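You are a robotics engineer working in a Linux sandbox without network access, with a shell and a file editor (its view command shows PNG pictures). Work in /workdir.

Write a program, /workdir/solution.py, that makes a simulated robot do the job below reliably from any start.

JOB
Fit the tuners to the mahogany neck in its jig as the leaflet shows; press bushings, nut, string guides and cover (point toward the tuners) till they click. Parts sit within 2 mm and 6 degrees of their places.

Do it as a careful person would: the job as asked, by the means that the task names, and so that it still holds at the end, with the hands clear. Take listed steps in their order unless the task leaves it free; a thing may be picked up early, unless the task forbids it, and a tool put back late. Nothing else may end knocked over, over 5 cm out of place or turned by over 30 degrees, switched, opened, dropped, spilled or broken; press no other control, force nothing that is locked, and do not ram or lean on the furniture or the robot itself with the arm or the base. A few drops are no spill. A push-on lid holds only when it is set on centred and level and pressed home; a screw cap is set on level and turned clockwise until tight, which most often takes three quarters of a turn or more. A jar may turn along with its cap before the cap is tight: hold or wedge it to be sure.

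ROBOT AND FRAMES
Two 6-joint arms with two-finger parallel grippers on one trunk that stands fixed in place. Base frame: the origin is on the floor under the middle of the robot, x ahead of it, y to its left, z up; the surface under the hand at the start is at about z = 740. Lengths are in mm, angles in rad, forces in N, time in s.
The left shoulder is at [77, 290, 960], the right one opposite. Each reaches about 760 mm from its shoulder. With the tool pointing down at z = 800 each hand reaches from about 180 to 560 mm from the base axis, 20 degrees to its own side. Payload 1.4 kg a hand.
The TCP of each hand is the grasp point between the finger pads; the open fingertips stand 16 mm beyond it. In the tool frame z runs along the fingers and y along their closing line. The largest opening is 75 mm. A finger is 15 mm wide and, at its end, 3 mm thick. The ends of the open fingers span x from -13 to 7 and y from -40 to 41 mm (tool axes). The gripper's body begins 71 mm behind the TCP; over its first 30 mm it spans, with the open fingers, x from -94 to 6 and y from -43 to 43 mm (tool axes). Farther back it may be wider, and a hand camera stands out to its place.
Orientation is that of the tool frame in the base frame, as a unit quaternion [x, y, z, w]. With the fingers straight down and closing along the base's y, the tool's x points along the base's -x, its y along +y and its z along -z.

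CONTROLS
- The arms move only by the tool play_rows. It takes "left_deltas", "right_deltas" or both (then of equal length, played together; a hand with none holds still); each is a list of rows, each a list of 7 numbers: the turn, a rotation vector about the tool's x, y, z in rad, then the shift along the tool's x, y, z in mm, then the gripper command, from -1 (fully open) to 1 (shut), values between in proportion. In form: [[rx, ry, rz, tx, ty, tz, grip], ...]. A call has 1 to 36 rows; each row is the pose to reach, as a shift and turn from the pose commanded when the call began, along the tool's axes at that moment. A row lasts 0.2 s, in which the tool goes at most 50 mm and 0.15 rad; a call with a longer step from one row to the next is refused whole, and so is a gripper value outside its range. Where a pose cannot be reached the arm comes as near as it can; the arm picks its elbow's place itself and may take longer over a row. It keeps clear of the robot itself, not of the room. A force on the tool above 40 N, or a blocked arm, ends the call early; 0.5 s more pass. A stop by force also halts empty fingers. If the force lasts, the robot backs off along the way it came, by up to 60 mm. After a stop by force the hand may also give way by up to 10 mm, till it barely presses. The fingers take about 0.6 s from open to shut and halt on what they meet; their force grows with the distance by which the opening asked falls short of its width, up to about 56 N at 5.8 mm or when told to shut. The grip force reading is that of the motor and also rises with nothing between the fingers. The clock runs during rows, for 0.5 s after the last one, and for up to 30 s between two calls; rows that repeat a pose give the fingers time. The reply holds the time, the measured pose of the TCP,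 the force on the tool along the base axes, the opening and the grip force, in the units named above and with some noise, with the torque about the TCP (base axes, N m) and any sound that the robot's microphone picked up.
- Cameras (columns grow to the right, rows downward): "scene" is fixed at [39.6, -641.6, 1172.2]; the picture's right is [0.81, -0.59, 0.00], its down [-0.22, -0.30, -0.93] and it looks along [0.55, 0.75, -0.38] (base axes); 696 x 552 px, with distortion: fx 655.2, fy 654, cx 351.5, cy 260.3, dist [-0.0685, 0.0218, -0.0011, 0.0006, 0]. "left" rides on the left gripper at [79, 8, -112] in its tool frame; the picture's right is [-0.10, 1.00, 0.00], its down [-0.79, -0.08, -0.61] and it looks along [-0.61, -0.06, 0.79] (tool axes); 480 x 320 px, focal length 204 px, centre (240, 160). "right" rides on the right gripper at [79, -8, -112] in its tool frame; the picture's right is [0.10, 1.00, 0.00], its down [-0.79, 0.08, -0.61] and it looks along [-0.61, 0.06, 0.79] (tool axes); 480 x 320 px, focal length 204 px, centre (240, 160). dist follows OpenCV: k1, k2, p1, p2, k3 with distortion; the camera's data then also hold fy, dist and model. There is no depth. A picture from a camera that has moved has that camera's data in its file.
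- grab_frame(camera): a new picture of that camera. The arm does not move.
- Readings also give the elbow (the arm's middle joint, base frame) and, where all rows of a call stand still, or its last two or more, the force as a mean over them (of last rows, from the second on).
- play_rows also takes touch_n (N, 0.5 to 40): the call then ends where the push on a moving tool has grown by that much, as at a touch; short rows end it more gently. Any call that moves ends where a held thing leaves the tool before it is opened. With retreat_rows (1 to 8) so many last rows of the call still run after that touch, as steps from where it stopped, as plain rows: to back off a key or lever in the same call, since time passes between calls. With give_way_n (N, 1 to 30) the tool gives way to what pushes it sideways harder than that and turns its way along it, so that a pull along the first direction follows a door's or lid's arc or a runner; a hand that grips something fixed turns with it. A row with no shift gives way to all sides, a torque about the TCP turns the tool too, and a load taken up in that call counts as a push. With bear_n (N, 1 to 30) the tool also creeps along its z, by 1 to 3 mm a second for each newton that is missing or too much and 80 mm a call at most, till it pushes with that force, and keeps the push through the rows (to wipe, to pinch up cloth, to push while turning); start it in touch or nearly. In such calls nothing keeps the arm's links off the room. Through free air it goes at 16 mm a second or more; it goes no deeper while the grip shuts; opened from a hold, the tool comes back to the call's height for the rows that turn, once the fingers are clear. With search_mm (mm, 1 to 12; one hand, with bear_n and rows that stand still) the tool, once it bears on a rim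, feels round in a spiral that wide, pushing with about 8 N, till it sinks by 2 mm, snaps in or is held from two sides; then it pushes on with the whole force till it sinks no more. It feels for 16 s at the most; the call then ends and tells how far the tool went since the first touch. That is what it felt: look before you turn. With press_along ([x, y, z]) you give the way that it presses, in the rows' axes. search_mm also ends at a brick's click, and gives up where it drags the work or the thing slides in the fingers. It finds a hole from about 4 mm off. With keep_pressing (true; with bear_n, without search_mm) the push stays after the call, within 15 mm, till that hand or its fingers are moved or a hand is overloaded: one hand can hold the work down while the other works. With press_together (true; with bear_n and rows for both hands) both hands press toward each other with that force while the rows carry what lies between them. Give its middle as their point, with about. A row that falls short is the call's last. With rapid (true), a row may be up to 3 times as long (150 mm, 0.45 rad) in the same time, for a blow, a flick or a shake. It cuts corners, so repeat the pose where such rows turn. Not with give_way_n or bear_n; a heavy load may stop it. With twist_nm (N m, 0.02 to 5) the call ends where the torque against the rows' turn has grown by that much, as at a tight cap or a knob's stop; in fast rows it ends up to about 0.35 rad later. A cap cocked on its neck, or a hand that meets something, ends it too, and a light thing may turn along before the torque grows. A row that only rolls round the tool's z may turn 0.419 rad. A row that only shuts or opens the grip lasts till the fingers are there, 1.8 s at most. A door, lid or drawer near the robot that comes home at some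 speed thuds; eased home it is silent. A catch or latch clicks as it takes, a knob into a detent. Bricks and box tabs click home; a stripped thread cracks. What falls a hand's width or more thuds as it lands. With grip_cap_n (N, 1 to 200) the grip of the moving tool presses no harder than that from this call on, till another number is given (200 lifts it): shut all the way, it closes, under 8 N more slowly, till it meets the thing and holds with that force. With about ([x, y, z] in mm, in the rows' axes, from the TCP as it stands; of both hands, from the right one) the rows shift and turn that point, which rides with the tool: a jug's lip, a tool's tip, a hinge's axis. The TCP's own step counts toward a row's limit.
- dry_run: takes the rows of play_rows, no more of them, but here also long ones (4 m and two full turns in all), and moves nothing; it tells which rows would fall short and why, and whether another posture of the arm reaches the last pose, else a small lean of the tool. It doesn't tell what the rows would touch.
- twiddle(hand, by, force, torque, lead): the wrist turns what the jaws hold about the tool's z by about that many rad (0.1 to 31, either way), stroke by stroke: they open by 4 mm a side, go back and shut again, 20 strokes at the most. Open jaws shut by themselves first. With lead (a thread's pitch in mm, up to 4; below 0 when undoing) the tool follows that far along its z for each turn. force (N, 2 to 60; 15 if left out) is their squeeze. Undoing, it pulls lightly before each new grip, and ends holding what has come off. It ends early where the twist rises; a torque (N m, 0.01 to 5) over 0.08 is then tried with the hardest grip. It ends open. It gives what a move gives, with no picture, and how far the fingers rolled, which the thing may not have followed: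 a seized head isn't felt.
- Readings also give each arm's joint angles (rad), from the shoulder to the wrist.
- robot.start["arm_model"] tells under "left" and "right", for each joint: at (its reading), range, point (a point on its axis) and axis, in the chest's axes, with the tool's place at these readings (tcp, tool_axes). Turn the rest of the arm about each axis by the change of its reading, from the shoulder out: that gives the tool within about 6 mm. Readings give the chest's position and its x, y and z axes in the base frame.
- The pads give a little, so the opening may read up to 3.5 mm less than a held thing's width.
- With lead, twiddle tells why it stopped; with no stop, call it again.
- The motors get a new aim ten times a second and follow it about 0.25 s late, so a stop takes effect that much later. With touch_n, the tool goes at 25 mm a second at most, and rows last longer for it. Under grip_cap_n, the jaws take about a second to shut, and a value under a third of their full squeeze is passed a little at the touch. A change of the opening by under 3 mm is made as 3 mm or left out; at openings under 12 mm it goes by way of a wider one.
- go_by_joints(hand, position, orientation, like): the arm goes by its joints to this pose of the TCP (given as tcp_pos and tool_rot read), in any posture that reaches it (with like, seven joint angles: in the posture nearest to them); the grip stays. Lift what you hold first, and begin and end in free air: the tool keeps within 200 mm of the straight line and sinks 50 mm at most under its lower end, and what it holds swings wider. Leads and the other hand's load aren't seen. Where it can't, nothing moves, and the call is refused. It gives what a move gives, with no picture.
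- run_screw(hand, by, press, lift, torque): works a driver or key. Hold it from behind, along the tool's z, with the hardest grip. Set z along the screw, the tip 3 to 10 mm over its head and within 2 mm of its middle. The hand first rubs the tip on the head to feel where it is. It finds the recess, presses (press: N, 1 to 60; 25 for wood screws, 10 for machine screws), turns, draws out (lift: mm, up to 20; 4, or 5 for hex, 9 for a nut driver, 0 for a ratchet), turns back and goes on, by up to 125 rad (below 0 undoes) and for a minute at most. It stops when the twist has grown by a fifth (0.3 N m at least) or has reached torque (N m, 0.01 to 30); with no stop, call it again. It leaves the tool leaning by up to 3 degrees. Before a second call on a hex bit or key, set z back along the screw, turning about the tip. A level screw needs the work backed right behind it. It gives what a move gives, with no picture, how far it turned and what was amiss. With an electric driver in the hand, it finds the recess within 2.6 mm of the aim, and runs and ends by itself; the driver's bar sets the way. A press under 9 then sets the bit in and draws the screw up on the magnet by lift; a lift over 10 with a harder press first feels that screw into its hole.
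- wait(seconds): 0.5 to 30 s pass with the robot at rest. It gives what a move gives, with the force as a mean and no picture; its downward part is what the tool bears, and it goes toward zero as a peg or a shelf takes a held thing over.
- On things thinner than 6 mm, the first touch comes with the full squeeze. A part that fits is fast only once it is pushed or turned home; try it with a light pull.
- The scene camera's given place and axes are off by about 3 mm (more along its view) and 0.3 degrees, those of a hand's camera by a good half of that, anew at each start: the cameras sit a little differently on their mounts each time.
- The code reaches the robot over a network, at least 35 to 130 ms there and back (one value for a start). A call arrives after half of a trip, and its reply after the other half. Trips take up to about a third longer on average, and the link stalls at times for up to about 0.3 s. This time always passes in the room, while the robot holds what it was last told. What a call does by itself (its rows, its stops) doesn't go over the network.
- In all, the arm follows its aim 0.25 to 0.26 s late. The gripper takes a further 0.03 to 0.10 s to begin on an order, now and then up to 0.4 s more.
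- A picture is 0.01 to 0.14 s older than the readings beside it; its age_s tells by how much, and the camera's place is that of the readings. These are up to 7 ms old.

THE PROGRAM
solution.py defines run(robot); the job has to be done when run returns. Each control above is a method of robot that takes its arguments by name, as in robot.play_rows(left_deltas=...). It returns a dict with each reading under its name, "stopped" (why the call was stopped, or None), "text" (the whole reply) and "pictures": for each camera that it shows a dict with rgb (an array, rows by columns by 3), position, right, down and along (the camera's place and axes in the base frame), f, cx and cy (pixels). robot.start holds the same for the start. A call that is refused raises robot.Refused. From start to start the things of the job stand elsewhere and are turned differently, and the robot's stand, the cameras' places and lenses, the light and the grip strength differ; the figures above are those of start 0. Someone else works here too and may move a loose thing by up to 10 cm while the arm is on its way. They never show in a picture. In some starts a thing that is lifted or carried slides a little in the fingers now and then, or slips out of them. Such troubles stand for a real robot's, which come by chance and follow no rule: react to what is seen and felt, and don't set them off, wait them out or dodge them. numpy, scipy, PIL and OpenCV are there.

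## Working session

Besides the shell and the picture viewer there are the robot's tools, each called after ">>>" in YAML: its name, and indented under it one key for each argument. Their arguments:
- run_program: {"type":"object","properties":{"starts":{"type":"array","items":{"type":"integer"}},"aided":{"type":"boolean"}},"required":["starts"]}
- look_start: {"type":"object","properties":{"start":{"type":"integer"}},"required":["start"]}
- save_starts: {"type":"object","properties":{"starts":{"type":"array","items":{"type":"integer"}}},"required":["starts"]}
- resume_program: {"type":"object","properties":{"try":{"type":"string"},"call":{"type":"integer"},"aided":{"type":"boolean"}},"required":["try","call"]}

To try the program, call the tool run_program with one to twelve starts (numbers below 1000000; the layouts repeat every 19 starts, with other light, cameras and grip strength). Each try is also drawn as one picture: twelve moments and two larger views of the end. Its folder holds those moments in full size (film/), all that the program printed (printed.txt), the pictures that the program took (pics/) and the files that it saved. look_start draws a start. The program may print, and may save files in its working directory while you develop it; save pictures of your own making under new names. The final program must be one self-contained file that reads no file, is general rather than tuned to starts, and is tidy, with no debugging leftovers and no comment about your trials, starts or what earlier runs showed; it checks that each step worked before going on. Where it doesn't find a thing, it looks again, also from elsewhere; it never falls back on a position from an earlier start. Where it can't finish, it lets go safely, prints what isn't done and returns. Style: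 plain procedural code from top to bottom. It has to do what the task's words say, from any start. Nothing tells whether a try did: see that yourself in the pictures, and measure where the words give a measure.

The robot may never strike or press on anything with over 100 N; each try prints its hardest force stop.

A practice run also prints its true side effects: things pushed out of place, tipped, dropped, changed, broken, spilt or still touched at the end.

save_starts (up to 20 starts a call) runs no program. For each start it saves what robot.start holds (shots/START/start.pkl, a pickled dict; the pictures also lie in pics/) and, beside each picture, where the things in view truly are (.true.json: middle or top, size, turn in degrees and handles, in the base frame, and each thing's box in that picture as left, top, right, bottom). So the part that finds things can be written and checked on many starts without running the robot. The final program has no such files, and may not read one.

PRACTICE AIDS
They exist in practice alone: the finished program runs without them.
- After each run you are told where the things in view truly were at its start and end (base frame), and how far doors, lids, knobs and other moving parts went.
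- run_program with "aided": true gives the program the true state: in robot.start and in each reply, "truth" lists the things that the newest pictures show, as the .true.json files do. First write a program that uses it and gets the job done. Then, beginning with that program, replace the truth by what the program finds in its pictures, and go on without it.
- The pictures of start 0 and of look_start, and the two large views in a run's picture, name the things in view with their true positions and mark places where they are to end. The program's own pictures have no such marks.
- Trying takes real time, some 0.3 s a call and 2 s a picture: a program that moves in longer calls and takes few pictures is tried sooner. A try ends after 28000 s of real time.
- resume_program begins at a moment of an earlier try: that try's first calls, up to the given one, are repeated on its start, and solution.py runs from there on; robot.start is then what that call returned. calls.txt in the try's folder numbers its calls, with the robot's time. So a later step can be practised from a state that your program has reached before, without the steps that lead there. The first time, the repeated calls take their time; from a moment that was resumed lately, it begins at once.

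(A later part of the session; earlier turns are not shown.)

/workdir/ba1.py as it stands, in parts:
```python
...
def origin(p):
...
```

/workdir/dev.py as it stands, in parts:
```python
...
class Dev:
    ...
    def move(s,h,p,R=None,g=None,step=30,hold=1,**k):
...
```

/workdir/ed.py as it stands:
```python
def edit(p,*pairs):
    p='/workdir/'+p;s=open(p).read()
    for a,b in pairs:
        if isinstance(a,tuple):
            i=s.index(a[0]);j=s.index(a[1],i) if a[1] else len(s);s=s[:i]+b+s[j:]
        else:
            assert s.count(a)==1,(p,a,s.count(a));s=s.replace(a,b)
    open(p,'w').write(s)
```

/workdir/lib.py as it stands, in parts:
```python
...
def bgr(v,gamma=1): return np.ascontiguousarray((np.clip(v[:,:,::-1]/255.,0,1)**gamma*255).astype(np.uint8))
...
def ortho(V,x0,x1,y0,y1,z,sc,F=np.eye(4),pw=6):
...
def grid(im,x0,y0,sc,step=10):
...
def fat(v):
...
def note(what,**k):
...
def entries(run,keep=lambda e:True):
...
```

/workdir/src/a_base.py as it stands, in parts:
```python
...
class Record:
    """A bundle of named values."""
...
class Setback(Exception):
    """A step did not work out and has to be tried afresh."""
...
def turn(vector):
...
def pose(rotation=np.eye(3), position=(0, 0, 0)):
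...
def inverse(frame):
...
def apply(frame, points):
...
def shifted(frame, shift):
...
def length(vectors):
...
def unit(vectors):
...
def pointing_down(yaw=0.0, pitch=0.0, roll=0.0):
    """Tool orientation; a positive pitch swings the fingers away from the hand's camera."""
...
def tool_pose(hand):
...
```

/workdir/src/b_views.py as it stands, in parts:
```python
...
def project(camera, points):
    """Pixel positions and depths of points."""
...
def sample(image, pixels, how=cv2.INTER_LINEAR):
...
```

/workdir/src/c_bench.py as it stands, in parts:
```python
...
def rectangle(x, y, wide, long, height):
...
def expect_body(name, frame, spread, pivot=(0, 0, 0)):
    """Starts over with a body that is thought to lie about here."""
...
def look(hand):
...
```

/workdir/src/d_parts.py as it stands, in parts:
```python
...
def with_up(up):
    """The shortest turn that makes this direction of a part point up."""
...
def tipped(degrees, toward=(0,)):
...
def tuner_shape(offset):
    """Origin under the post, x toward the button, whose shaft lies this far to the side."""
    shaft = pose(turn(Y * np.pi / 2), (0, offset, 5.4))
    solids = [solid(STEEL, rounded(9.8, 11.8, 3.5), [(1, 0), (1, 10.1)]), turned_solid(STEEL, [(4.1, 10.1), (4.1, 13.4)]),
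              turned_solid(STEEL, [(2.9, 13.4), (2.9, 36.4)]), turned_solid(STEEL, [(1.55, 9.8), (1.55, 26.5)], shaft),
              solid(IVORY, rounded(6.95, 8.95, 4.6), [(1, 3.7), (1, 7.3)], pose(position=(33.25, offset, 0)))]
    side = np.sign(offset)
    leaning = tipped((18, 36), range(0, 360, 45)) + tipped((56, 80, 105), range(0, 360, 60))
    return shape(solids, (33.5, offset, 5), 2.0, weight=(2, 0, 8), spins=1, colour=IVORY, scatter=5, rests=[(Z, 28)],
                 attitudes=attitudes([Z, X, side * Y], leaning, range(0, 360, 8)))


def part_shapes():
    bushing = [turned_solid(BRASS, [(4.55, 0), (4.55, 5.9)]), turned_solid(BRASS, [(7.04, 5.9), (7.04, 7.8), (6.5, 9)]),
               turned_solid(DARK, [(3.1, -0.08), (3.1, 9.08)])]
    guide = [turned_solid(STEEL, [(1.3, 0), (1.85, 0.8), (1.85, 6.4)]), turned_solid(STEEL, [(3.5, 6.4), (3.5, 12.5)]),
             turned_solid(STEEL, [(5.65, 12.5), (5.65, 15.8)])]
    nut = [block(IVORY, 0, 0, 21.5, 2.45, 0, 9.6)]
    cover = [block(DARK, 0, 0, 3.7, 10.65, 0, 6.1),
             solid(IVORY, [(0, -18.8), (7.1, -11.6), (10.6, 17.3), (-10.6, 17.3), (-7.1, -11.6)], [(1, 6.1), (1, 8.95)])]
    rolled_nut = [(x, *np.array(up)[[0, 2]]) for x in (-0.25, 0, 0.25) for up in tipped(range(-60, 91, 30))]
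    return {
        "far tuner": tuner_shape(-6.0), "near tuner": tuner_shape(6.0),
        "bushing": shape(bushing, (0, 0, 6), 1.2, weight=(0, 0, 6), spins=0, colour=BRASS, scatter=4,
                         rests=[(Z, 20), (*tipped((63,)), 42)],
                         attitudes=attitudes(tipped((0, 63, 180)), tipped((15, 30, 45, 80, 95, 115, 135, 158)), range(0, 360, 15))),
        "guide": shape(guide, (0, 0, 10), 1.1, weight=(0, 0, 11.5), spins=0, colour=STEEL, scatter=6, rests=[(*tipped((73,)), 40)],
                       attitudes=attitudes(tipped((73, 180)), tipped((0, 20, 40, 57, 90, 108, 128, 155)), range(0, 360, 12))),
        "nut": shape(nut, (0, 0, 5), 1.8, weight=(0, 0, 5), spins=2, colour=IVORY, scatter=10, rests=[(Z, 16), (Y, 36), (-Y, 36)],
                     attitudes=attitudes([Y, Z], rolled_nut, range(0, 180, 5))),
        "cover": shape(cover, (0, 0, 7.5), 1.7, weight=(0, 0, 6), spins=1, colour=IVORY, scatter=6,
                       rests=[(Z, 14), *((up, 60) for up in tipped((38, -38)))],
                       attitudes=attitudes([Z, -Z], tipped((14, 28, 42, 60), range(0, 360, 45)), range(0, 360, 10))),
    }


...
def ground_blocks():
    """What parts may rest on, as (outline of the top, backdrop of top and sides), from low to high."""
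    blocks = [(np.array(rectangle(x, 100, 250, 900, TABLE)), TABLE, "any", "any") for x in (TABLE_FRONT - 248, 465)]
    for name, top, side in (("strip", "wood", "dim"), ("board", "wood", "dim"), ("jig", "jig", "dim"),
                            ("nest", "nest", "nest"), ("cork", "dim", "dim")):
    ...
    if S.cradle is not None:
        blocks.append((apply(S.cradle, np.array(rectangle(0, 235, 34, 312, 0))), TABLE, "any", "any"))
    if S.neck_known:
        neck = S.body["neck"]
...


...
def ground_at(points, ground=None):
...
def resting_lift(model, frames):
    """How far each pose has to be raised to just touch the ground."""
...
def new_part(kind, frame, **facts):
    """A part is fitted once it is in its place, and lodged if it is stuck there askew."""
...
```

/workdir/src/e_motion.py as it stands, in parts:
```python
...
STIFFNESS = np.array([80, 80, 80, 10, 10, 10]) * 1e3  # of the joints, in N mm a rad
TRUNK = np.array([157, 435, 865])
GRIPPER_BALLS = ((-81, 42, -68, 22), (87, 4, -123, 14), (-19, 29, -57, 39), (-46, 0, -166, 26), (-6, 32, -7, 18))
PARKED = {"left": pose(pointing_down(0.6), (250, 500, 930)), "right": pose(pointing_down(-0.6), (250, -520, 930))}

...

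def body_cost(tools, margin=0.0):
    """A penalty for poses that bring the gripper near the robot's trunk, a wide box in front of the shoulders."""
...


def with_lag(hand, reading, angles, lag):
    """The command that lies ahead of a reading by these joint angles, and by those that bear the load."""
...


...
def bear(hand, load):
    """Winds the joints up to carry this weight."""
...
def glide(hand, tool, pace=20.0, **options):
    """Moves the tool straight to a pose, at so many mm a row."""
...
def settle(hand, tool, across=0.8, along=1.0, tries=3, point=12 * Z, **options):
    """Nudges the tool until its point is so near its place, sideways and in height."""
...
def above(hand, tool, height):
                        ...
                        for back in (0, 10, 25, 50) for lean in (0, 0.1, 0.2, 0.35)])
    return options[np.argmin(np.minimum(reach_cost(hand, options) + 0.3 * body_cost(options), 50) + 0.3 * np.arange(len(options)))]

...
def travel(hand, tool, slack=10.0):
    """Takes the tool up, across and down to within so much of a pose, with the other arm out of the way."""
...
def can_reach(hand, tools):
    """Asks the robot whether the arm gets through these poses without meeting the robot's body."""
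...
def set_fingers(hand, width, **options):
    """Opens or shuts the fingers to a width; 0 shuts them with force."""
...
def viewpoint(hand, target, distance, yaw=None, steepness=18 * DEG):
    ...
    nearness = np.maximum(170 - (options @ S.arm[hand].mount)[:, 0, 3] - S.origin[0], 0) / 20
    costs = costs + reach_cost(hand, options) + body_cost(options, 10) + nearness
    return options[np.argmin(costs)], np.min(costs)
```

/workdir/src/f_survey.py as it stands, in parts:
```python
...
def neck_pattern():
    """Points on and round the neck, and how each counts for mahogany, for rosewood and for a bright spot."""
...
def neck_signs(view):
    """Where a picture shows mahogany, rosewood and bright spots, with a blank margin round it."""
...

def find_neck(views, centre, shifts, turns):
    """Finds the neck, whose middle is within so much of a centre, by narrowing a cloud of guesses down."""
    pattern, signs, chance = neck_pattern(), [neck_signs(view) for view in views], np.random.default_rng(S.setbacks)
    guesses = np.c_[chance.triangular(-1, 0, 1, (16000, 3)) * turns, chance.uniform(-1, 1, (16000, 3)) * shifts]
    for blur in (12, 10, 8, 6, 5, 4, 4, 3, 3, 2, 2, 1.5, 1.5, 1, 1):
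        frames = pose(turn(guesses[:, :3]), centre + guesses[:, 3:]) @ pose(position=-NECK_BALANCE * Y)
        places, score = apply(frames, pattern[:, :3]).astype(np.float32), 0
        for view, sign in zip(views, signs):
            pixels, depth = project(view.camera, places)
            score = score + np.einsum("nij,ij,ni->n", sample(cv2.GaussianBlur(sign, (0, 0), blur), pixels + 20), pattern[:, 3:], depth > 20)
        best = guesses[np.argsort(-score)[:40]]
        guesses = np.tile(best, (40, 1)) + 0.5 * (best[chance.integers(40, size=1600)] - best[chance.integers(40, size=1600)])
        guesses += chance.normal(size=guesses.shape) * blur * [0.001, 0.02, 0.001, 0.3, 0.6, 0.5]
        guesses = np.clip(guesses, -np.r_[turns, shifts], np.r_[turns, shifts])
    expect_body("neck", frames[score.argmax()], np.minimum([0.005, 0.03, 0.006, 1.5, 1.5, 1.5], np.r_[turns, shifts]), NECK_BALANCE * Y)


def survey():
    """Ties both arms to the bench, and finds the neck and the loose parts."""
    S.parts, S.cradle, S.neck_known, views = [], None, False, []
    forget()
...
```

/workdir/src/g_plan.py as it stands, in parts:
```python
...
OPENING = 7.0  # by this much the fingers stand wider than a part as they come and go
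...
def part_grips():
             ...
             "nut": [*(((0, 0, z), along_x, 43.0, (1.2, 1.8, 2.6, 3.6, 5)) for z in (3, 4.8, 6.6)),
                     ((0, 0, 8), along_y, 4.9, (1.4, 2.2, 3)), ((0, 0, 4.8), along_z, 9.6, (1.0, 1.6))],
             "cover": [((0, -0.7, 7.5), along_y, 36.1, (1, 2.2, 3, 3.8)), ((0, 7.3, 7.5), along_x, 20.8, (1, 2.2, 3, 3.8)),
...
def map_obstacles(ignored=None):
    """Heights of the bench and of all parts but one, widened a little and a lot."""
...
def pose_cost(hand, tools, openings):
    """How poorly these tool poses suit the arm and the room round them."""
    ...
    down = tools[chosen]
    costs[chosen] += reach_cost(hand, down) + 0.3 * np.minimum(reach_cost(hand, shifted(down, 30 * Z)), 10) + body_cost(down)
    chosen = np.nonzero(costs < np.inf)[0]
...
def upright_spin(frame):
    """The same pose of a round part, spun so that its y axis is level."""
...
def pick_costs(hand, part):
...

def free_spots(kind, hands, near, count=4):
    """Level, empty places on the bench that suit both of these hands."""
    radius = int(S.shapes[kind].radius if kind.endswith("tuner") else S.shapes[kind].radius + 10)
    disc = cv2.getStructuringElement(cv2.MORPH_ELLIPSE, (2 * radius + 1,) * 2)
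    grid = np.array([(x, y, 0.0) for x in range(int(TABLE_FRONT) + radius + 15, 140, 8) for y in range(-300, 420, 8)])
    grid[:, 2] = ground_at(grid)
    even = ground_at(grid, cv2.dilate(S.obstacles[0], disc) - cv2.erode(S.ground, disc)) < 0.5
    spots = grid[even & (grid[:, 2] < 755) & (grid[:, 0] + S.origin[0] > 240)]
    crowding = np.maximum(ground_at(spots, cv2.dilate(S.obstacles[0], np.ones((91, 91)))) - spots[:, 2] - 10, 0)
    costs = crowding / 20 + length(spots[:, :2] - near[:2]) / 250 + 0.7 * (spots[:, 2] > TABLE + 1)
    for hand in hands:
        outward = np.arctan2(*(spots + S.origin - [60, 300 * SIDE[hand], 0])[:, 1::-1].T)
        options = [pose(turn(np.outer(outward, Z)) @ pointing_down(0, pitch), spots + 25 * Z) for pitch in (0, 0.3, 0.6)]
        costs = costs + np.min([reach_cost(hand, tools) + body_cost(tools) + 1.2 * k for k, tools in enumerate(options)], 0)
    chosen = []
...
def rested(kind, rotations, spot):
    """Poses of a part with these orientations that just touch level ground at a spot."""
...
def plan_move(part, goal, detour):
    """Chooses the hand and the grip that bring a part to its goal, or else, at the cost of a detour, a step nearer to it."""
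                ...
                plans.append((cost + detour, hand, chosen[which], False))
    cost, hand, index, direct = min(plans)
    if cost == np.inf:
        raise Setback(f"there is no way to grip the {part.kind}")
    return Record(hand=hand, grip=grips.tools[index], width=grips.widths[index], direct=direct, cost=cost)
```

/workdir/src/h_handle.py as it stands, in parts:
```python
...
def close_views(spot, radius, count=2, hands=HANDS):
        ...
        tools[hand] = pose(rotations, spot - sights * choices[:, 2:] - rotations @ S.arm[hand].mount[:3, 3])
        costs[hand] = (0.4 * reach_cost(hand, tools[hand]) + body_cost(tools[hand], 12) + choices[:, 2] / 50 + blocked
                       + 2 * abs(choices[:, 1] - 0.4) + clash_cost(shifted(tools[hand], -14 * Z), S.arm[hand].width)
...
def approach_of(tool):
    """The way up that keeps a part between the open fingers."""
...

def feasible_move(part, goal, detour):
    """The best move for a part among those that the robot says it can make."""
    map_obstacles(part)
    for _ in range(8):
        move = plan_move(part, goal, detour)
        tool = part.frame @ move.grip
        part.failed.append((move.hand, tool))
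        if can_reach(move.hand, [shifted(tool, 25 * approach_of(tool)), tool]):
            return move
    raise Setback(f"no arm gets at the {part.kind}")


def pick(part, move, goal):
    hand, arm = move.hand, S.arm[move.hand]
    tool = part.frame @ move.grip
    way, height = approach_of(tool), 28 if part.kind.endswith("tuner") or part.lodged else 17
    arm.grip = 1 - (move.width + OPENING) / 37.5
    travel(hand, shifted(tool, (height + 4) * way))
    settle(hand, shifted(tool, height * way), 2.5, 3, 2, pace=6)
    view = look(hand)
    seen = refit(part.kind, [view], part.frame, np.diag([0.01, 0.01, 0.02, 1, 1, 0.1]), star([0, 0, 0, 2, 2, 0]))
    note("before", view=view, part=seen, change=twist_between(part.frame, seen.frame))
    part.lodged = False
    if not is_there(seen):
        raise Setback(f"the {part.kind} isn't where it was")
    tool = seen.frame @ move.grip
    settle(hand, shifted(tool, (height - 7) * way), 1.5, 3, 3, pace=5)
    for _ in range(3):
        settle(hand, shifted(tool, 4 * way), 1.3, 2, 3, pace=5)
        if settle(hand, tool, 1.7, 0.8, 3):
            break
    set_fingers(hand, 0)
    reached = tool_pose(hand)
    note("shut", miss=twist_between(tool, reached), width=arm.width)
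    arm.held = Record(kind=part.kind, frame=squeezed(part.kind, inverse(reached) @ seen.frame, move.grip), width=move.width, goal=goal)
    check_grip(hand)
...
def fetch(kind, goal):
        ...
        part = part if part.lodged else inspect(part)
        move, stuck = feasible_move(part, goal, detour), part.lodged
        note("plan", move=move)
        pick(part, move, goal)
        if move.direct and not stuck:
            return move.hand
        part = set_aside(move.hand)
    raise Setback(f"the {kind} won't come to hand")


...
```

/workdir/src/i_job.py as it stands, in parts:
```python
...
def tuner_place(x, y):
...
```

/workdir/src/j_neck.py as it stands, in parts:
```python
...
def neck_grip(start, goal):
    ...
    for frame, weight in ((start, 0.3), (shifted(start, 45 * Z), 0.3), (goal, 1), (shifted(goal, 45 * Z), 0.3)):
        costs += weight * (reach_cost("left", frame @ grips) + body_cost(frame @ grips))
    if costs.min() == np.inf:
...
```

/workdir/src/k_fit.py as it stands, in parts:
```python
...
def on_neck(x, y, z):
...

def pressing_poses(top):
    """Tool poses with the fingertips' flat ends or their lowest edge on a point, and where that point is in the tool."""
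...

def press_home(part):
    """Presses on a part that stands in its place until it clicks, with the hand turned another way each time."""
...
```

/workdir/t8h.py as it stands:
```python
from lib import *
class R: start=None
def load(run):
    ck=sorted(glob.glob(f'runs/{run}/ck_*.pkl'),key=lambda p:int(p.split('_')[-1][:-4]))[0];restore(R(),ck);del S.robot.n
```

```bash
cd /workdir && python - <<'E'
from ed import edit
edit('src/e_motion.py',
(('def body_cost(','def with_lag'),'''def body_cost(tools, openings=25.0, margin=0.0):
    """A penalty for poses that bring the gripper near the shelf in front of the robot's shoulders."""
    centres = GRIPPER_BALLS[:, :3] + np.reshape(openings, (-1, 1, 1)) * GRIPPER_BALLS[:, 4:] * Y
    points = apply(shifted(tools, S.origin), np.concatenate([centres, centres * [1, -1, 1]], 1))
    beyond = abs(points - TRUNK[0]) - TRUNK[1]
    room = (length(np.maximum(beyond, 0)) + np.minimum(beyond.max(-1), 0) - np.tile(GRIPPER_BALLS[:, 3], 2)).min(-1) - margin
    return np.where(room > -2, (np.maximum(14 - room, 0) / 6) ** 2, np.inf)


'''),
(('TRUNK = np','PARKED = {'),'''TRUNK = np.array([(0, 0, 829), (148, 425, 27)])  # the middle and the half sizes of the shelf, in the base frame
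# Balls that enclose the gripper: centre, radius, and the share of the opening by which each moves outward.
GRIPPER_BALLS = np.array([(87, 0, -126, 25, 0), (-21, 11, -71, 45, 0), (-52, 0, -150, 42, 0), (-101, 29, -50, 5, 0),
                          (0, 0, 3, 21, 0.5), (-15, -8, -35, 41, 0.5), (-82, 13, -67, 26, 0.5)])
'''),
("0.3 * body_cost(options), 50)","0.3 * body_cost(options, S.arm[hand].width), 50)"),
("body_cost(options, 10)","body_cost(options, S.arm[hand].width, 10)"),
)
edit('src/g_plan.py',("+ body_cost(down)","+ body_cost(down, openings[chosen])"))
edit('src/h_handle.py',("body_cost(tools[hand], 12)","body_cost(tools[hand], S.arm[hand].width, 10)"),
("        part.failed.append((move.hand, tool))\n","        part.failed.append((move.hand, tool))\n        set_fingers(move.hand, move.width + OPENING)\n"),
("    arm.grip = 1 - (move.width + OPENING) / 37.5\n",""))
edit('src/j_neck.py',("body_cost(frame @ grips))","body_cost(frame @ grips, 70))"))
E
cat > t17.py <<'E'
# offline planner test: random poses of parts, on each layout's bench
from t8h import *
import collections
load(sys.argv[1]); rng=np.random.default_rng(int(sys.argv[2])); kinds=sys.argv[4:]
print(S.origin)
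S.body['neck']=S.body['jig']@pose(position=770.3*Z);S.parts=[];S.setbacks=0
for x,y in POSTS:
    k,f=tuner_place(x,y);p=new_part(k,f,edges=1.);p.fitted=True;S.parts.append(p)
fixed=list(S.parts)
G={'bushing':(21,40,12.6),'guide':(19,70.2,7.6),'nut':(0,103.3,20),'cover':(0,74,10.9)}
UPS={'bushing':tipped((0,63,180)),'guide':tipped((0,73,180)),'nut':[Y,-Y,Z,-Z],'cover':[Z,-Z,*tipped((38,-38))]}
for kind in kinds:
  for up in UPS[kind]:
    res=[]
    for n in range(int(sys.argv[3])):
        S.parts=list(fixed);map_obstacles()
        while True:
            spot=np.array([rng.uniform(-195,-56),rng.uniform(-80,430),0]);spot[2]=ground_at(spot[None])[0]
            f=rested(kind,(turn(Z*rng.uniform(0,7))@with_up(np.array(up,float)))[None],spot)[0]
            P=apply(f,S.shapes[kind].hull);gap=(P[:,2]-ground_at(P)).min()
            ring=spot+np.array([(3,0,0),(-3,0,0),(0,3,0),(0,-3,0)])
            if spot[2]<750 and gap>-.3 and np.ptp(ground_at(ring))<.1 and spot[0]+S.origin[0]>160: break
        p=new_part(kind,f if S.shapes[kind].spins else upright_spin(f),edges=1.);S.parts.append(p);map_obstacles(p);t0=time.time()
        try: m=plan_move(p,on_neck(*G[kind]),3.5);res.append('%.0f%s'%(m.cost,'' if m.direct else 's'))
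        except Setback as e:
            L=apply(inverse(S.body['strip']),spot[None])[0]
            res.append('NO(x%.0f y%.0f z%.0f sx%.0f pick %.0f)'%(spot[0]+S.origin[0],spot[1],spot[2],L[0],min(pick_costs(h,p).min() for h in HANDS)))
    print(kind,np.round(up,1),' '.join(res),'%.1fs'%(time.time()-t0))
E
grep -n "SLABS =" -A4 src/*.py; (timeout 550 python t17.py 047_start2 0 14 bushing guide > o1.txt 2>&1 &  timeout 550 python t17.py 047_start2 0 14 nut cover > o2.txt 2>&1; wait); cat o1.txt o2.txt
```

```text
src/c_bench.py:7:SLABS = {"jig": ("jig", 0, 239.2, 52, 316.3, 754), "nest": ("jig", 0, 0, 35.8, 62.1, 765),
src/c_bench.py-8-         "cork": ("jig", 0, 518, 36, 26, 770), "strip": ("strip", 0, 0, 24, 260, 749),
src/c_bench.py-9-         "board": ("board", 0, 0, 130, 75, 749)}
src/c_bench.py-10-# Surfaces whose edges are landmarks: the colour channel that falls across the edge, the least and
src/c_bench.py-11-# greatest tone (red, blue, brightness) just inside it, and whether only its far edges will do.
[ 327.48 -175.78    0.  ]
bushing [0. 0. 1.] 0 2 0 0 3 2 0 0 5 7 1 1 0 0 0.4s
bushing [0.9 0.  0.5] 13s 3 NO(x264 y155 z740 sx67 pick inf) NO(x262 y-21 z740 sx65 pick inf) 11s 9 2 3 6s 8s 6s 4 NO(x256 y35 z740 sx59 pick inf) 2 0.4s
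bushing [ 0.  0. -1.] 13s NO(x266 y108 z740 sx69 pick 2) 13s 13s 15s NO(x264 y-15 z740 sx66 pick 12) 13s 16s 15s 23s 18s 13s 13s 13s 1.6s
guide [0. 0. 1.] 0 2 0 0 0 1 0 0 0 1 0 1 1 1 0.5s
guide [1.  0.  0.3] 3 9s NO(x230 y339 z740 sx33 pick inf) 6 NO(x268 y177 z740 sx71 pick inf) 6 11s 6s 7s 7s 6 NO(x231 y210 z740 sx34 pick inf) 6s 3 0.6s
guide [ 0.  0. -1.] 12s 11s 15s NO(x264 y22 z740 sx66 pick 5) 11s 17s 11s 11s 11s 11s 14s 14s 12s 11s 1.9s
[ 327.48 -175.78    0.  ]
nut [0. 1. 0.] 22s 22s 21s 34s 16s 21s 21s NO(x194 y407 z749 sx-3 pick 2) NO(x262 y-21 z740 sx65 pick inf) 29s 21s 24s 16s 22s 0.9s
nut [-0. -1. -0.] 21s NO(x256 y35 z740 sx59 pick inf) 21s 22s 23s NO(x189 y384 z749 sx-8 pick 2) 22s NO(x200 y418 z749 sx3 pick 2) 22s 22s 18s 26s 14s 21s 1.1s
nut [0. 0. 1.] 3 4 2 6 2 3 5 4 5 1 3 4 3 4 0.2s
nut [-0. -0. -1.] 29s NO(x187 y426 z749 sx-10 pick inf) 27s NO(x247 y218 z740 sx50 pick inf) 24s NO(x165 y302 z740 sx-32 pick inf) 30s NO(x251 y339 z740 sx54 pick inf) 29s 28s 33s 31s NO(x256 y242 z740 sx59 pick inf) 25s 1.0s
cover [0. 0. 1.] 7s 1 2 3 5 2 4 0 5 3 9 12 0 11s 1.1s
cover [-0. -0. -1.] NO(x238 y233 z740 sx41 pick 4) NO(x240 y344 z740 sx43 pick 4) NO(x253 y81 z740 sx56 pick 3) NO(x258 y148 z740 sx60 pick 2) NO(x185 y161 z749 sx-13 pick 4) 20s NO(x243 y220 z740 sx46 pick 3) NO(x198 y377 z749 sx1 pick 1) NO(x177 y374 z749 sx-20 pick 4) NO(x182 y387 z749 sx-15 pick 4) 24s NO(x245 y150 z740 sx47 pick 4) 24s NO(x176 y112 z749 sx-21 pick 2) 0.6s
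cover [0.6 0.  0.8] 13s 9s 5s NO(x191 y411 z749 sx-6 pick 0) 6s 23s NO(x251 y252 z740 sx54 pick inf) 8s 14s 5s 9s 11s 13s NO(x251 y-12 z740 sx54 pick 7) 0.4s
cover [-0.6 -0.   0.8] 6s NO(x234 y209 z740 sx37 pick inf) NO(x191 y424 z749 sx-6 pick 0) NO(x250 y-10 z740 sx53 pick inf) 5s 18s 9s 5s 5s 10s 7s NO(x194 y428 z749 sx-4 pick 0) 4s NO(x178 y211 z749 sx-19 pick inf) 0.1s
```

```bash
cd /workdir && cat t13.py; grep -n "def resting_lift" -A14 src/d_parts.py; grep -n "def new_part" -A22 src/d_parts.py
```

```text
from t8h import *
for run,what,lo,args in [('047_start%d'%s,'survey',0,((135,250,764),(60,60,1),(.002,.005,.1))) for s in (0,9,2,3)]+[('047_start%d'%s,'survey',0,((60,200,765),(110,110,25),(.07,.5,.5))) for s in (0,9,2,3)]+[('047_start0','recount',2400,((0,255,765),(110,110,25),(.07,.5,.5))),('047_start9','neck',1200,((0,255,765),(110,110,25),(.07,.5,.5)))]:
    load(run);e=next(entries(run,lambda e:e['what']==what and e['call']>lo));V=[fat(v) for v in e['views'] if v.matches>20];t=time.time()
    find_neck(V,*args);n=[t for t in e['truth'] if 'mahog' in t['name']]
    print(run,len(V),dg(S.body['neck'])[:3]/DEG,apply(S.body['neck'],np.array([[0,236.6,13]]))[0],'was',apply(e['body']['neck'],np.array([[0,236.6,13]]))[0],n and (n[0]['centre'],n[0]['yaw'],n[0]['tilt']),'%.1fs'%(time.time()-t))
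268:def resting_lift(model, frames):
269-    """How far each pose has to be raised to just touch the ground."""
270-    points = apply(frames, model.hull)
271-    return (ground_at(points, S.footing) - points[..., 2]).max(-1)
272-
273-
274-def resolution(view, point):
275-    return FOCAL / max(project(view.camera, point)[1], 1)
276-
277-
278-def in_sight(view, point, margin=0.0):
279-    pixel, depth = project(view.camera, np.asarray(point, float))
280-    border = 3 + margin * FOCAL / max(depth, 1)
281-    return (depth > 30 and np.all(pixel > border) and np.all(pixel < np.array(PICTURE[::-1]) - border)
282-            and not view.mask[int(pixel[1]), int(pixel[0])])
391:def new_part(kind, frame, **facts):
392-    """A part is fitted once it is in its place, and lodged if it is stuck there askew."""
393-    return Record(kind=kind, frame=frame, fitted=False, lodged=False, inspected=False, tries=0, failed=[], **facts)
394-
395-
396-def identify(kinds, views, spot):
397-    """The part of one of these kinds that best explains what the views show at a spot."""
398-    best = None
399-    for kind in kinds:
400-        model = S.shapes[kind]
401-        frames, level = rough_poses(model, views, spot, 16)
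402-        prior = np.where(level[:, None, None], np.diag([3e4, 3e4, 0, 0, 0, 0]), np.diag([8.0, 8, 0, 0, 0, 0]))
403-        frames = refine(model, views, frames, prior)
404-        score, colour, edges = appraise(model, views, frames)
405-        uneven = np.ptp(ground_at(apply(frames, model.hull * 1.2 - 0.2 * np.array(model.weight))), axis=1) > 1
406-        score -= abs(score) * (np.where(level, 0, np.where(uneven, 0.03, 0.12)) + 0.05 * np.maximum(abs(resting_lift(model, frames)) - 1, 0))
407-        k = score.argmax()
408-        if best is None or score[k] > best.score:
409-            best = new_part(kind, frames[k], score=score[k], colour=colour[k], edges=edges[k])
410-    return best
411-
412-
413-def spots_of(views, material, size, least, area):
```

```bash
cd /workdir && python - <<'E'
from ed import edit
edit('src/f_survey.py',(('def find_neck(','def survey'),'''def find_neck(views, centre, shifts, turns):
    """Finds the neck, whose middle is within so much of a centre: many guesses are improved, and ever fewer kept."""
    pattern, signs, chance = neck_pattern(), [neck_signs(view) for view in views], np.random.default_rng(S.setbacks)
    limits = np.r_[turns, shifts]
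    guesses = (np.c_[chance.triangular(-1, 0, 1, (16000, 3)), chance.uniform(-1, 1, (16000, 3))] * limits)[:, None]
    for blur, kept in zip((9, 8, 7, 6, 5, 4, 4, 3, 3, 2, 2, 2, 1.5, 1.5, 1, 1), np.geomspace(300, 2, 16).astype(int)):
        frames = pose(turn(guesses.reshape(-1, 6)[:, :3]), centre + guesses.reshape(-1, 6)[:, 3:]) @ pose(position=-NECK_BALANCE * Y)
        places, score = apply(frames, pattern[:, :3]).astype(np.float32), 0
        for view, sign in zip(views, signs):
            pixels, depth = project(view.camera, places)
            score = score + np.einsum("nij,ij,ni->n", sample(cv2.GaussianBlur(sign, (0, 0), blur), pixels + 20), pattern[:, 3:], depth > 20)
        scores = score.reshape(len(guesses), -1)
        best = guesses[np.arange(len(guesses)), scores.argmax(1)][np.argsort(-scores.max(1))[:kept]]
        steps = chance.normal(size=(kept, 4000 // kept, 6)) * blur * [0.002, 0.03, 0.003, 0.7, 2, 1]
        steps *= chance.uniform(0, 1, steps.shape) ** 2 * (np.arange(4000 // kept) > 0)[:, None]
        guesses = np.clip(best[:, None] + 2 * steps, -limits, limits)
    expect_body("neck", frames[score.argmax()], np.minimum([0.005, 0.03, 0.006, 1.5, 1.5, 1.5], limits), NECK_BALANCE * Y)


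'''))
E
python t13.py
```

```text
047_start0 16 [0.11 0.29 0.83] [113.57 226.87 776.9 ] was [113.94 226.59 777.  ] ([605.0, 210.0, 777.0], -89.0, 0) 21.2s
047_start9 16 [0.06 0.29 0.41] [119.99 226.97 776.89] was [119.94 226.59 777.  ] ([661.0, 160.0, 777.0], -90.0, 0) 26.2s
047_start2 15 [0.02 0.29 1.2 ] [141.14 220.68 776.66] was [141.87 220.56 777.  ] ([483.0, 54.0, 777.0], -89.0, 0) 22.6s
047_start3 15 [ 0.02  0.29 -1.56] [121.62 246.35 777.4 ] was [122.19 246.52 777.  ] ([564.0, 230.0, 777.0], -92.0, 0) 23.8s
047_start0 16 [0.1  1.65 0.8 ] [113.06 227.01 777.08] was [113.94 226.59 777.  ] ([605.0, 210.0, 777.0], -89.0, 0) 24.2s
047_start9 16 [0.06 0.89 0.43] [119.93 226.94 776.91] was [119.94 226.59 777.  ] ([661.0, 160.0, 777.0], -90.0, 0) 22.3s
047_start2 15 [0.02 1.55 1.22] [140.82 220.89 776.68] was [141.87 220.56 777.  ] ([483.0, 54.0, 777.0], -89.0, 0) 17.3s
047_start3 15 [ 0.03  0.92 -1.49] [121.65 246.49 777.33] was [122.19 246.52 777.  ] ([564.0, 230.0, 777.0], -92.0, 0) 17.6s
047_start0 15 [ -1.37 -18.09   2.97] [-74.6  158.79 768.41] was [  0.92 237.56 783.76] ([417.0, 142.0, 768.0], -87.0, 19) 20.3s
047_start9 4 [  0.94 -21.08  -7.59] [-40.27 235.77 778.22] was [  7.59 236.6  787.9 ] ([501.0, 167.0, 779.0], -97.0, 21) 5.9s
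```

```bash
cd /workdir && python - <<'E'
from ed import edit
edit('src/d_parts.py',
("rests=[(Z, 28)],","rests=[(Z, 28), (side * Y, 12)],"),
("rests=[(Z, 20), (*tipped((63,)), 42)],","rests=[(Z, 20), (*tipped((63,)), 42), (-Z, 20)],"),
("rests=[(*tipped((73,)), 40)],\n","\n                       rests=[(*tipped((73,)), 40), (-Z, 15)],\n"),
("rests=[(Z, 16), (Y, 36), (-Y, 36)],\n","\n                     rests=[(Z, 16), (Y, 36), (-Y, 36), (-Z, 16)],\n"),
("rests=[(Z, 14), *((up, 60) for up in tipped((38, -38)))],","rests=[(Z, 14), *((up, 60) for up in tipped((38, -38))), (-Z, 30)],"),
)
edit('src/g_plan.py',
("((0, 0, 8), along_y, 4.9, (1.4, 2.2, 3)), ","*(((0, 0, z), along_y, 4.9, (1.4, 2.2, 3)) for z in (1.6, 8)), "),
('''    cost, hand, index, direct = min(plans)
    if cost == np.inf:
        raise Setback(f"there is no way to grip the {part.kind}")
    return Record(hand=hand, grip=grips.tools[index], width=grips.widths[index], direct=direct, cost=cost)
''','''    cost, hand, index, direct = min(plans)
    return Record(hand=hand, grip=grips.tools[index], width=grips.widths[index], direct=direct, cost=cost)


def pressing_poses(top):
    """Tool poses with the fingertips' flat ends or their lowest edge on a point, and where that point is in the tool."""
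    yaws, pitches = np.array([(yaw, pitch) for yaw in range(0, 360, 10) for pitch in (0, *range(10, 41, 5))]).T * DEG
    rotations = np.array([pointing_down(yaw, pitch) for yaw, pitch in zip(yaws, pitches)])
    tips = np.outer(np.where(pitches > 0, 5.8, 0.5), X) + 16.3 * Z
    return pose(rotations, top - np.einsum("nij,nj->ni", rotations, tips)), tips


def plan_drag(part):
    """Chooses how to drag a part to where the fingers have more room, as (cost, hand, tool, its touching point, way)."""
    model, plans = S.shapes[part.kind], [(np.inf, None, None, None, None)]
    skin, hub = apply(part.frame, model.skin[:, :3]), apply(part.frame, np.array([model.weight], float))[0]
    tools, tips = pressing_poses(skin[np.argmax(skin[:, 2] - 0.3 * length(skin[:, :2] - hub[:2]))])
    for way in (turn(np.outer(np.arange(0, 360, 30) * DEG, Z))[:, None, :, 0] * np.array([12, 22, 36])[:, None]).reshape(-1, 3):
        if resting_lift(model, shifted(part.frame, np.outer([0.3, 0.6, 1], way))).max() < 2 and hub[0] + way[0] > TABLE_FRONT + 20:
            there = new_part(part.kind, shifted(part.frame, way))
            later = min(40, *(pick_costs(hand, there).min() for hand in HANDS)) + length(way) / 20
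            for hand in HANDS:
                costs = later + pose_cost(hand, tools, 0) + pose_cost(hand, shifted(tools, way), 0)
                plans.append((costs.min(), hand, tools[costs.argmin()], tips[costs.argmin()], way))
    return min(plans, key=lambda plan: plan[0])
'''))
edit('src/k_fit.py',(('def pressing_poses','def press_home'),''))
edit('src/h_handle.py',
(('def feasible_move','def pick('),'''def feasible_move(part, goal, detour):
    """The best move for a part among those that the robot says it can make, or None."""
    map_obstacles(part)
    for _ in range(8):
        move = plan_move(part, goal, detour)
        if move.cost == np.inf:
            break
        tool = part.frame @ move.grip
        part.failed.append((move.hand, tool))
        set_fingers(move.hand, move.width + OPENING)
        if can_reach(move.hand, [shifted(tool, 25 * approach_of(tool)), tool]):
            return move
    return None


def drag(part):
    """Bears lightly on a part that the fingers can't get round, and drags it into the open."""
    cost, hand, tool, tip, way = plan_drag(part)
    if cost == np.inf:
        raise Setback(f"no arm gets at the {part.kind}")
    note("drag", cost=cost, hand=hand, way=way, part=part)
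    set_fingers(hand, 0)
    travel(hand, shifted(tool, 20 * Z))
    look(hand)
    for height in (10, 4, 0):
        settle(hand, shifted(tool, height * Z), 1.2, 1.2, 3, tip)
    bear(hand, -3.0)
    glide(hand, shifted(tool_pose(hand), way + 4 * unit(way)), 3)
    bear(hand, 0.0)
    glide(hand, shifted(tool, way + 25 * Z), 8)
    set_fingers(hand, 25)
    part.frame, part.failed = shifted(part.frame, 0.7 * way), []


'''),
('''        move, stuck = feasible_move(part, goal, detour), part.lodged
        note("plan", move=move)
''','''        move, stuck = feasible_move(part, goal, detour), part.lodged
        note("plan", move=move)
        if move is None and stuck:
            raise Setback(f"the {kind} is stuck where no arm gets at it")
        if move is None:
            drag(part)
            continue
'''))
s=open('t17.py').read()
s=s.replace("try: m=plan_move(p,on_neck(*G[kind]),3.5);res.append('%.0f%s'%(m.cost,'' if m.direct else 's'))\n        except Setback as e:","m=plan_move(p,on_neck(*G[kind]),3.5)\n        if m.cost<np.inf: res.append('%.0f%s'%(m.cost,'' if m.direct else 's'))\n        else:")
s=s.replace("pick %.0f)'","pick %.0f drag %.0f)'").replace("for h in HANDS)))","for h in HANDS),plan_drag(p)[0]))")
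open('t17.py','w').write(s)
E
sed -i 's/ *$//' src/d_parts.py
(timeout 550 python t17.py 047_start2 0 14 bushing guide > o1.txt 2>&1 &  timeout 550 python t17.py 047_start2 0 14 nut cover > o2.txt 2>&1; wait); cat o1.txt o2.txt
```

```text
[ 327.48 -175.78    0.  ]
bushing [0. 0. 1.] 0 2 0 0 3 2 0 0 5 7 1 1 0 0 0.9s
bushing [0.9 0.  0.5] 13s 3 NO(x264 y155 z740 sx67 pick inf drag 1) NO(x262 y-21 z740 sx65 pick inf drag 1) 11s 9 2 3 6s 8s 6s 4 NO(x256 y35 z740 sx59 pick inf drag 1) 2 0.5s
bushing [ 0.  0. -1.] 13s 37s 13s 13s 15s 47s 13s 16s 15s 23s 18s 13s 13s 13s 2.5s
guide [0. 0. 1.] 0 2 0 0 0 1 0 0 0 1 0 1 1 1 0.4s
guide [1.  0.  0.3] 3 9s NO(x230 y339 z740 sx33 pick inf drag 2) 6 NO(x268 y177 z740 sx71 pick inf drag 1) 6 11s 6s 7s 7s 6 NO(x231 y210 z740 sx34 pick inf drag 2) 6s 3 0.4s
guide [ 0.  0. -1.] 12s 11s 15s 40s 11s 17s 11s 11s 11s 11s 14s 14s 12s 11s 2.5s
[ 327.48 -175.78    0.  ]
nut [0. 1. 0.] 22s 22s 21s 34s 16s 21s 21s NO(x194 y407 z749 sx-3 pick 2 drag 3) NO(x262 y-21 z740 sx65 pick inf drag 3) 29s 21s 24s 16s 22s 1.0s
nut [-0. -1. -0.] 21s NO(x256 y35 z740 sx59 pick inf drag 4) 21s 22s 23s NO(x189 y384 z749 sx-8 pick 2 drag 3) 22s NO(x200 y418 z749 sx3 pick 2 drag 2) 22s 22s 18s 26s 14s 21s 1.5s
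nut [0. 0. 1.] 3 4 2 6 2 3 5 4 5 1 3 4 3 4 0.2s
nut [-0. -0. -1.] 29s NO(x187 y426 z749 sx-10 pick 0 drag 1) 27s 44s 24s NO(x165 y302 z740 sx-32 pick inf drag inf) 36s 38s 29s 28s 36s 35s 35s 25s 1.4s
cover [0. 0. 1.] 7s 1 2 3 5 2 4 0 5 3 9 12 0 11s 1.3s
cover [-0. -0. -1.] 40s 53s 39s 38s 39s 20s 38s NO(x198 y377 z749 sx1 pick 1 drag 2) NO(x177 y374 z749 sx-20 pick 4 drag 6) NO(x182 y387 z749 sx-15 pick 4 drag 3) 24s 39s 24s 38s 0.7s
cover [0.6 0.  0.8] 13s 9s 5s NO(x191 y411 z749 sx-6 pick 0 drag 1) 6s 23s NO(x251 y252 z740 sx54 pick inf drag 41) 8s 14s 5s 9s 11s 13s NO(x251 y-12 z740 sx54 pick 7 drag 5) 1.2s
cover [-0.6 -0.   0.8] 6s NO(x234 y209 z740 sx37 pick inf drag 1) NO(x191 y424 z749 sx-6 pick 0 drag 1) NO(x250 y-10 z740 sx53 pick inf drag 6) 5s 18s 9s 5s 5s 10s 7s NO(x194 y428 z749 sx-4 pick 0 drag 1) 4s NO(x178 y211 z749 sx-19 pick inf drag 4) 0.6s
```

```bash
cd /workdir && cat > t18.py <<'E'
from t8h import *
load(sys.argv[1])
S.body['neck']=S.body['jig']@pose(position=770.3*Z);S.parts=[];S.setbacks=0
map_obstacles()
for kind in ('nut','cover','bushing'):
  for hands in (['left'],['right'],HANDS):
    print(kind,hands,np.array(free_spots(kind,hands,np.array([0,100,0]))).round().tolist())
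print(S.cradle[:3,3])
im=np.clip((S.ground-735)*4,0,255).astype('u1');cv2.imwrite('v/a.png',im)
E
python t18.py 047_start2; grep -n "def map_ground" -A32 src/d_parts.py
```

```text
nut ['left'] []
nut ['right'] [[-3.0, -300.0, 740.0], [53.0, -300.0, 740.0], [-59.0, -300.0, 740.0], [-3.0, -148.0, 749.0]]
nut ('left', 'right') []
cover ['left'] []
cover ['right'] [[3.0, -300.0, 740.0], [-53.0, -300.0, 740.0], [59.0, -300.0, 740.0], [3.0, -148.0, 749.0]]
cover ('left', 'right') []
bushing ['left'] [[-74.0, 140.0, 740.0], [-74.0, 196.0, 740.0], [-74.0, 252.0, 740.0], [-74.0, 308.0, 740.0]]
bushing ['right'] [[-82.0, 108.0, 740.0], [-74.0, 164.0, 740.0], [-74.0, 220.0, 740.0], [86.0, 52.0, 740.0]]
bushing ('left', 'right') [[-74.0, 140.0, 740.0], [-74.0, 196.0, 740.0], [-74.0, 252.0, 740.0], [-74.0, 308.0, 740.0]]
[146. -16. 764.]
179:def map_ground():
180-    S.ground = np.full(MAP_SIZE, TABLE, np.float32)
181-    for outline, _, _, _ in ground_blocks():
182-        fill(S.ground, (outline[:, :2] - MAP_CORNER)[:, ::-1], float(outline[:, 2].mean()))
183-    S.footing = cv2.erode(S.ground, np.ones((3, 3)))
184-
185-
186-def ground_at(points, ground=None):
187-    cells = np.clip((points[..., :2] - MAP_CORNER + 0.5).astype(int), 0, np.subtract(MAP_SIZE, 1))
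188-    return (S.ground if ground is None else ground)[cells[..., 0], cells[..., 1]]
189-
190-
191-def evidence(view):
192-    """For each material, a map of how well each pixel speaks for it rather than for the bare bench."""
193-    if getattr(view, "maps", None) is not None:
194-        return view.maps
195-    labels = np.zeros(PICTURE, np.uint8)
196-    for outline, foot, top, side in ground_blocks():
197-        for points, name in ((np.vstack([outline, outline * [1, 1, 0] + foot * Z]), side), (outline, top)):
198-            fill(labels, silhouette(view.camera, points), list(BACKDROP).index(name))
199-    table = np.array(list(BACKDROP.values()), np.float32)[labels]
200-    mean = cv2.GaussianBlur(table[..., :3], (0, 0), 1.1)
201-    variance = cv2.GaussianBlur(table[..., :3] ** 2 + table[..., 3:] ** 2, (0, 0), 1.1) - mean**2
202-    tone, rgb = cv2.GaussianBlur(view.tone, (0, 0), 0.6), cv2.GaussianBlur(view.rgb, (0, 0), 0.6)
203-    grain = (2.2 / (rgb[..., [0, 2, 1]] + 2)) ** 2
204-    away = tone - mean
205-    away[..., 2] = np.where(away[..., 2] < 0, away[..., 2] / 4, away[..., 2])
206-    strange = np.clip((np.sqrt(np.sum(away**2 / (variance + grain), -1)) - 1.8) / 1.8, 0, 1)
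207-    red, blue, light = np.moveaxis(tone, -1, 0)
208-
209-    def within(value, low, high, margin):
210-        return np.clip(np.minimum(value - low, high - value) / margin + 1, 0, 1)
211-
```

```bash
cd /workdir && ls runs/047_start2/film | head -20; python - <<'E'
import cv2,glob
f=sorted(glob.glob('/workdir/runs/047_start2/film/*'))
im=cv2.imread(f[-3]);print(f[-3],im.shape);cv2.imwrite('/workdir/v/a.png',im)
E
```

```text
00_0s.png
01_50s.png
02_151s.png
03_234s.png
04_365s.png
05_556s.png
06_848s.png
07_1046s.png
08_1288s.png
09_1585s.png
10_2174s.png
11_2476s.png
/workdir/runs/047_start2/film/09_1585s.png (400, 640, 3)
```

View /workdir/v/a.png

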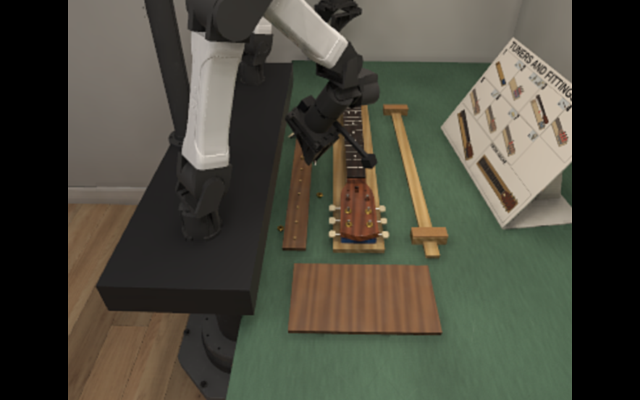

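```bash
cd /workdir && cat > t18.py <<'E'
from t8h import *
ims=[]
for run in ('047_start0','047_start2'):
    load(run);V=[]
    for e in entries(run,lambda e:e['what'] in('recount','neck') and e['call']>700): V+=[fat(v) for v in e['views']]
    V=V[:40];print(len(V))
    for z in (0,-16):
        im=ortho(V,-70,70,-110,590,z,1.6,S.cradle,pw=8);ims.append(grid(bgr(im),-70,-110,1.6,50))
cv2.imwrite('v/a.png',np.vstack(ims))
E
python t18.py
```

```text
40
4
```

View /workdir/v/a.png

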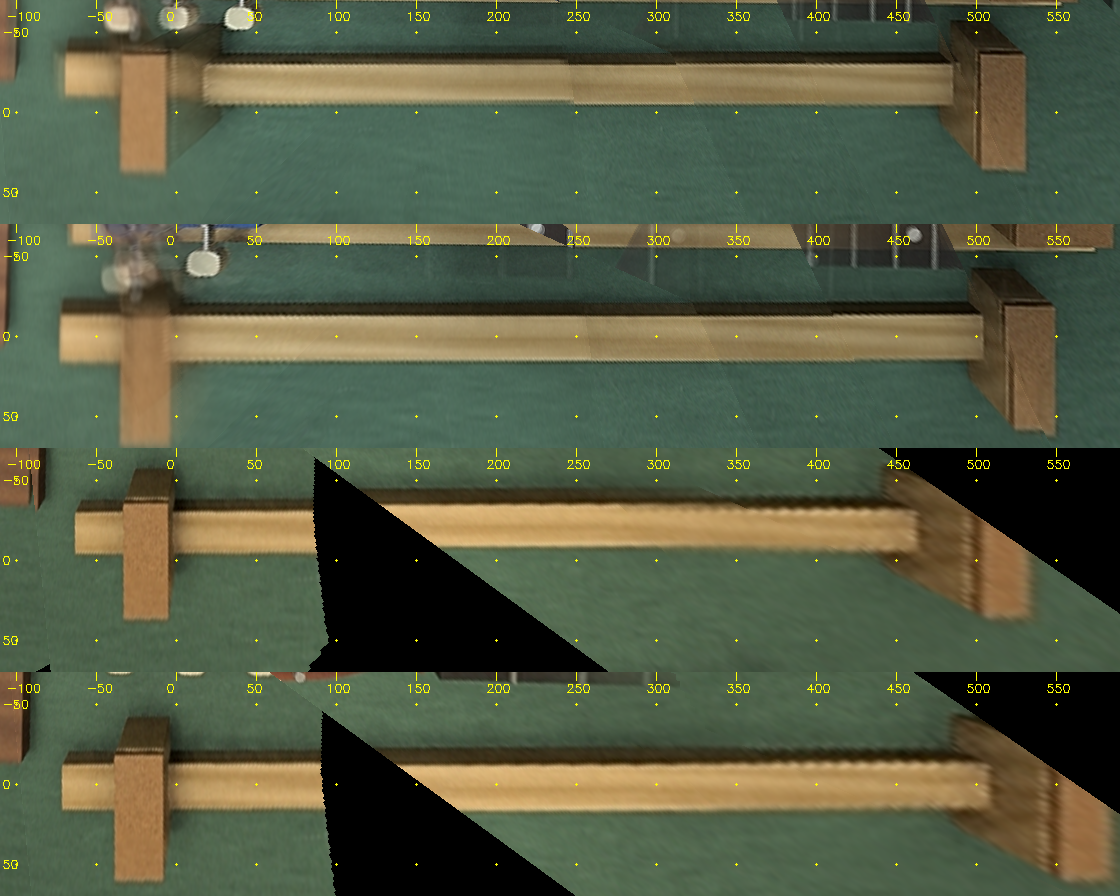

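```bash
cd /workdir && python - <<'E'
from ed import edit
edit('src/d_parts.py',
('''        blocks.append((apply(S.cradle, np.array(rectangle(0, 235, 34, 312, 0))), TABLE, "any", "any"))
''','''        blocks += [(apply(S.cradle, np.array(rectangle(*slab))), TABLE, "jig", "dim") for slab in CRADLE]
'''),
('PEGS = ','CRADLE = ((0, 230, 15, 302, -16), (0, -20, 37, 14, 0), (0, 517, 37, 14, 0))\nPEGS = '))
edit('src/g_plan.py',(('def free_spots','    for hand in hands:\n        outward'),'''def free_spots(kind, hands, near, count=4):
    """Level, empty places on the bench that suit both of these hands."""
    def is_even(radius):
        disc = cv2.getStructuringElement(cv2.MORPH_ELLIPSE, (2 * int(radius) + 1,) * 2)
        return ground_at(grid, cv2.dilate(S.obstacles[0], disc) - cv2.erode(S.ground, disc)) < 0.5

    radius = S.shapes[kind].radius - 6 * kind.endswith("tuner")
    grid = np.array([(x, y, 0.0) for x in range(int(TABLE_FRONT + radius) + 25, 170, 4) for y in range(-300, 420, 12)])
    grid[:, 2] = ground_at(grid)
    usable = is_even(radius + 2) & (grid[:, 2] < 755) & (grid[:, 0] + S.origin[0] > 240)
    spots, cramped = grid[usable], sum(~is_even(radius + more)[usable] for more in (6, 10, 14))
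    crowding = np.maximum(ground_at(spots, cv2.dilate(S.obstacles[0], np.ones((91, 91)))) - spots[:, 2] - 10, 0)
    costs = crowding / 20 + 0.6 * cramped + length(spots[:, :2] - near[:2]) / 250 + 0.7 * (spots[:, 2] > TABLE + 1)
'''))
E
cat > t18.py <<'E'
from t8h import *
for run in sys.argv[1:]:
  load(run)
  S.body['neck']=S.body['jig']@pose(position=770.3*Z);S.parts=[];S.setbacks=0
  map_obstacles();print(run,S.origin,S.cradle[:3,3])
  for kind in ('nut','bushing'):
   for hands in (['left'],['right'],HANDS):
    print(kind,hands,np.array(free_spots(kind,hands,np.array([0,100,0]))).round().astype(int).tolist())
E
python t18.py 047_start2 047_start0 047_start9 047_start3
```

```text
047_start2 [ 327.48 -175.78    0.  ] [146. -16. 764.]
nut ['left'] [[86, 288, 740], [86, 348, 740], [90, 180, 740], [86, 408, 740]]
nut ['right'] [[90, 48, 740], [90, 108, 740], [62, -300, 740], [-2, -156, 749]]
nut ('left', 'right') [[-78, 132, 740], [-78, 192, 740], [90, 120, 740], [-78, 252, 740]]
bushing ['left'] [[-77, 132, 740], [-77, 192, 740], [-77, 252, 740], [75, 264, 740]]
bushing ['right'] [[99, 36, 740], [-77, 132, 740], [-77, 192, 740], [83, 96, 740]]
bushing ('left', 'right') [[-77, 132, 740], [-77, 192, 740], [-77, 252, 740], [-85, 72, 740]]
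047_start0 [484.88 -19.55   0.  ] [116. -10. 764.]
nut ['left'] [[-78, 132, 740], [-78, 192, 740], [-78, 252, 740], [-78, 312, 740]]
nut ['right'] [[-154, -300, 740], [-62, -156, 749], [-90, -204, 749], [-34, -204, 749]]
nut ('left', 'right') [[-102, -156, 749], [-78, 132, 740], [-78, 192, 740], [-78, 72, 740]]
bushing ['left'] [[-77, 132, 740], [-77, 192, 740], [-177, 96, 740], [-77, 252, 740]]
bushing ['right'] [[-177, 24, 740], [-177, -36, 740], [-161, -108, 740], [-165, -168, 740]]
bushing ('left', 'right') [[-177, 24, 740], [-177, -36, 740], [-177, 84, 740], [-177, 144, 740]]
047_start9 [537.25 -67.13   0.  ] [122. -10. 764.]
nut ['left'] [[-78, 288, 740], [-78, 228, 740], [-78, 348, 740], [-82, 408, 740]]
nut ['right'] [[-98, -300, 740], [-162, -108, 740], [-154, -288, 740], [-94, -144, 749]]
nut ('left', 'right') [[-162, -108, 740], [-78, 180, 740], [-162, -168, 740], [-78, 240, 740]]
bushing ['left'] [[-177, 120, 740], [-177, 180, 740], [-77, 264, 740], [-177, 240, 740]]
bushing ['right'] [[-177, 12, 740], [-177, -48, 740], [-149, -108, 740], [-177, 72, 740]]
bushing ('left', 'right') [[-177, 72, 740], [-177, 132, 740], [-177, 12, 740], [-177, -48, 740]]
047_start3 [446.71 -14.92   0.  ] [116.  10. 764.]
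nut ['left'] [[-78, 132, 740], [-78, 192, 740], [-78, 252, 740], [-78, 312, 740]]
nut ['right'] [[-162, -276, 740], [-162, -108, 740], [-26, -156, 749], [-82, -156, 749]]
nut ('left', 'right') [[-162, -108, 740], [-162, -168, 740], [-90, -156, 749], [-78, 132, 740]]
bushing ['left'] [[-77, 132, 740], [-77, 192, 740], [-177, 96, 740], [-77, 252, 740]]
bushing ['right'] [[-177, 36, 740], [-177, -24, 740], [-149, -108, 740], [-153, -168, 740]]
bushing ('left', 'right') [[-177, 36, 740], [-177, -24, 740], [-177, 96, 740], [-85, 24, 740]]
```

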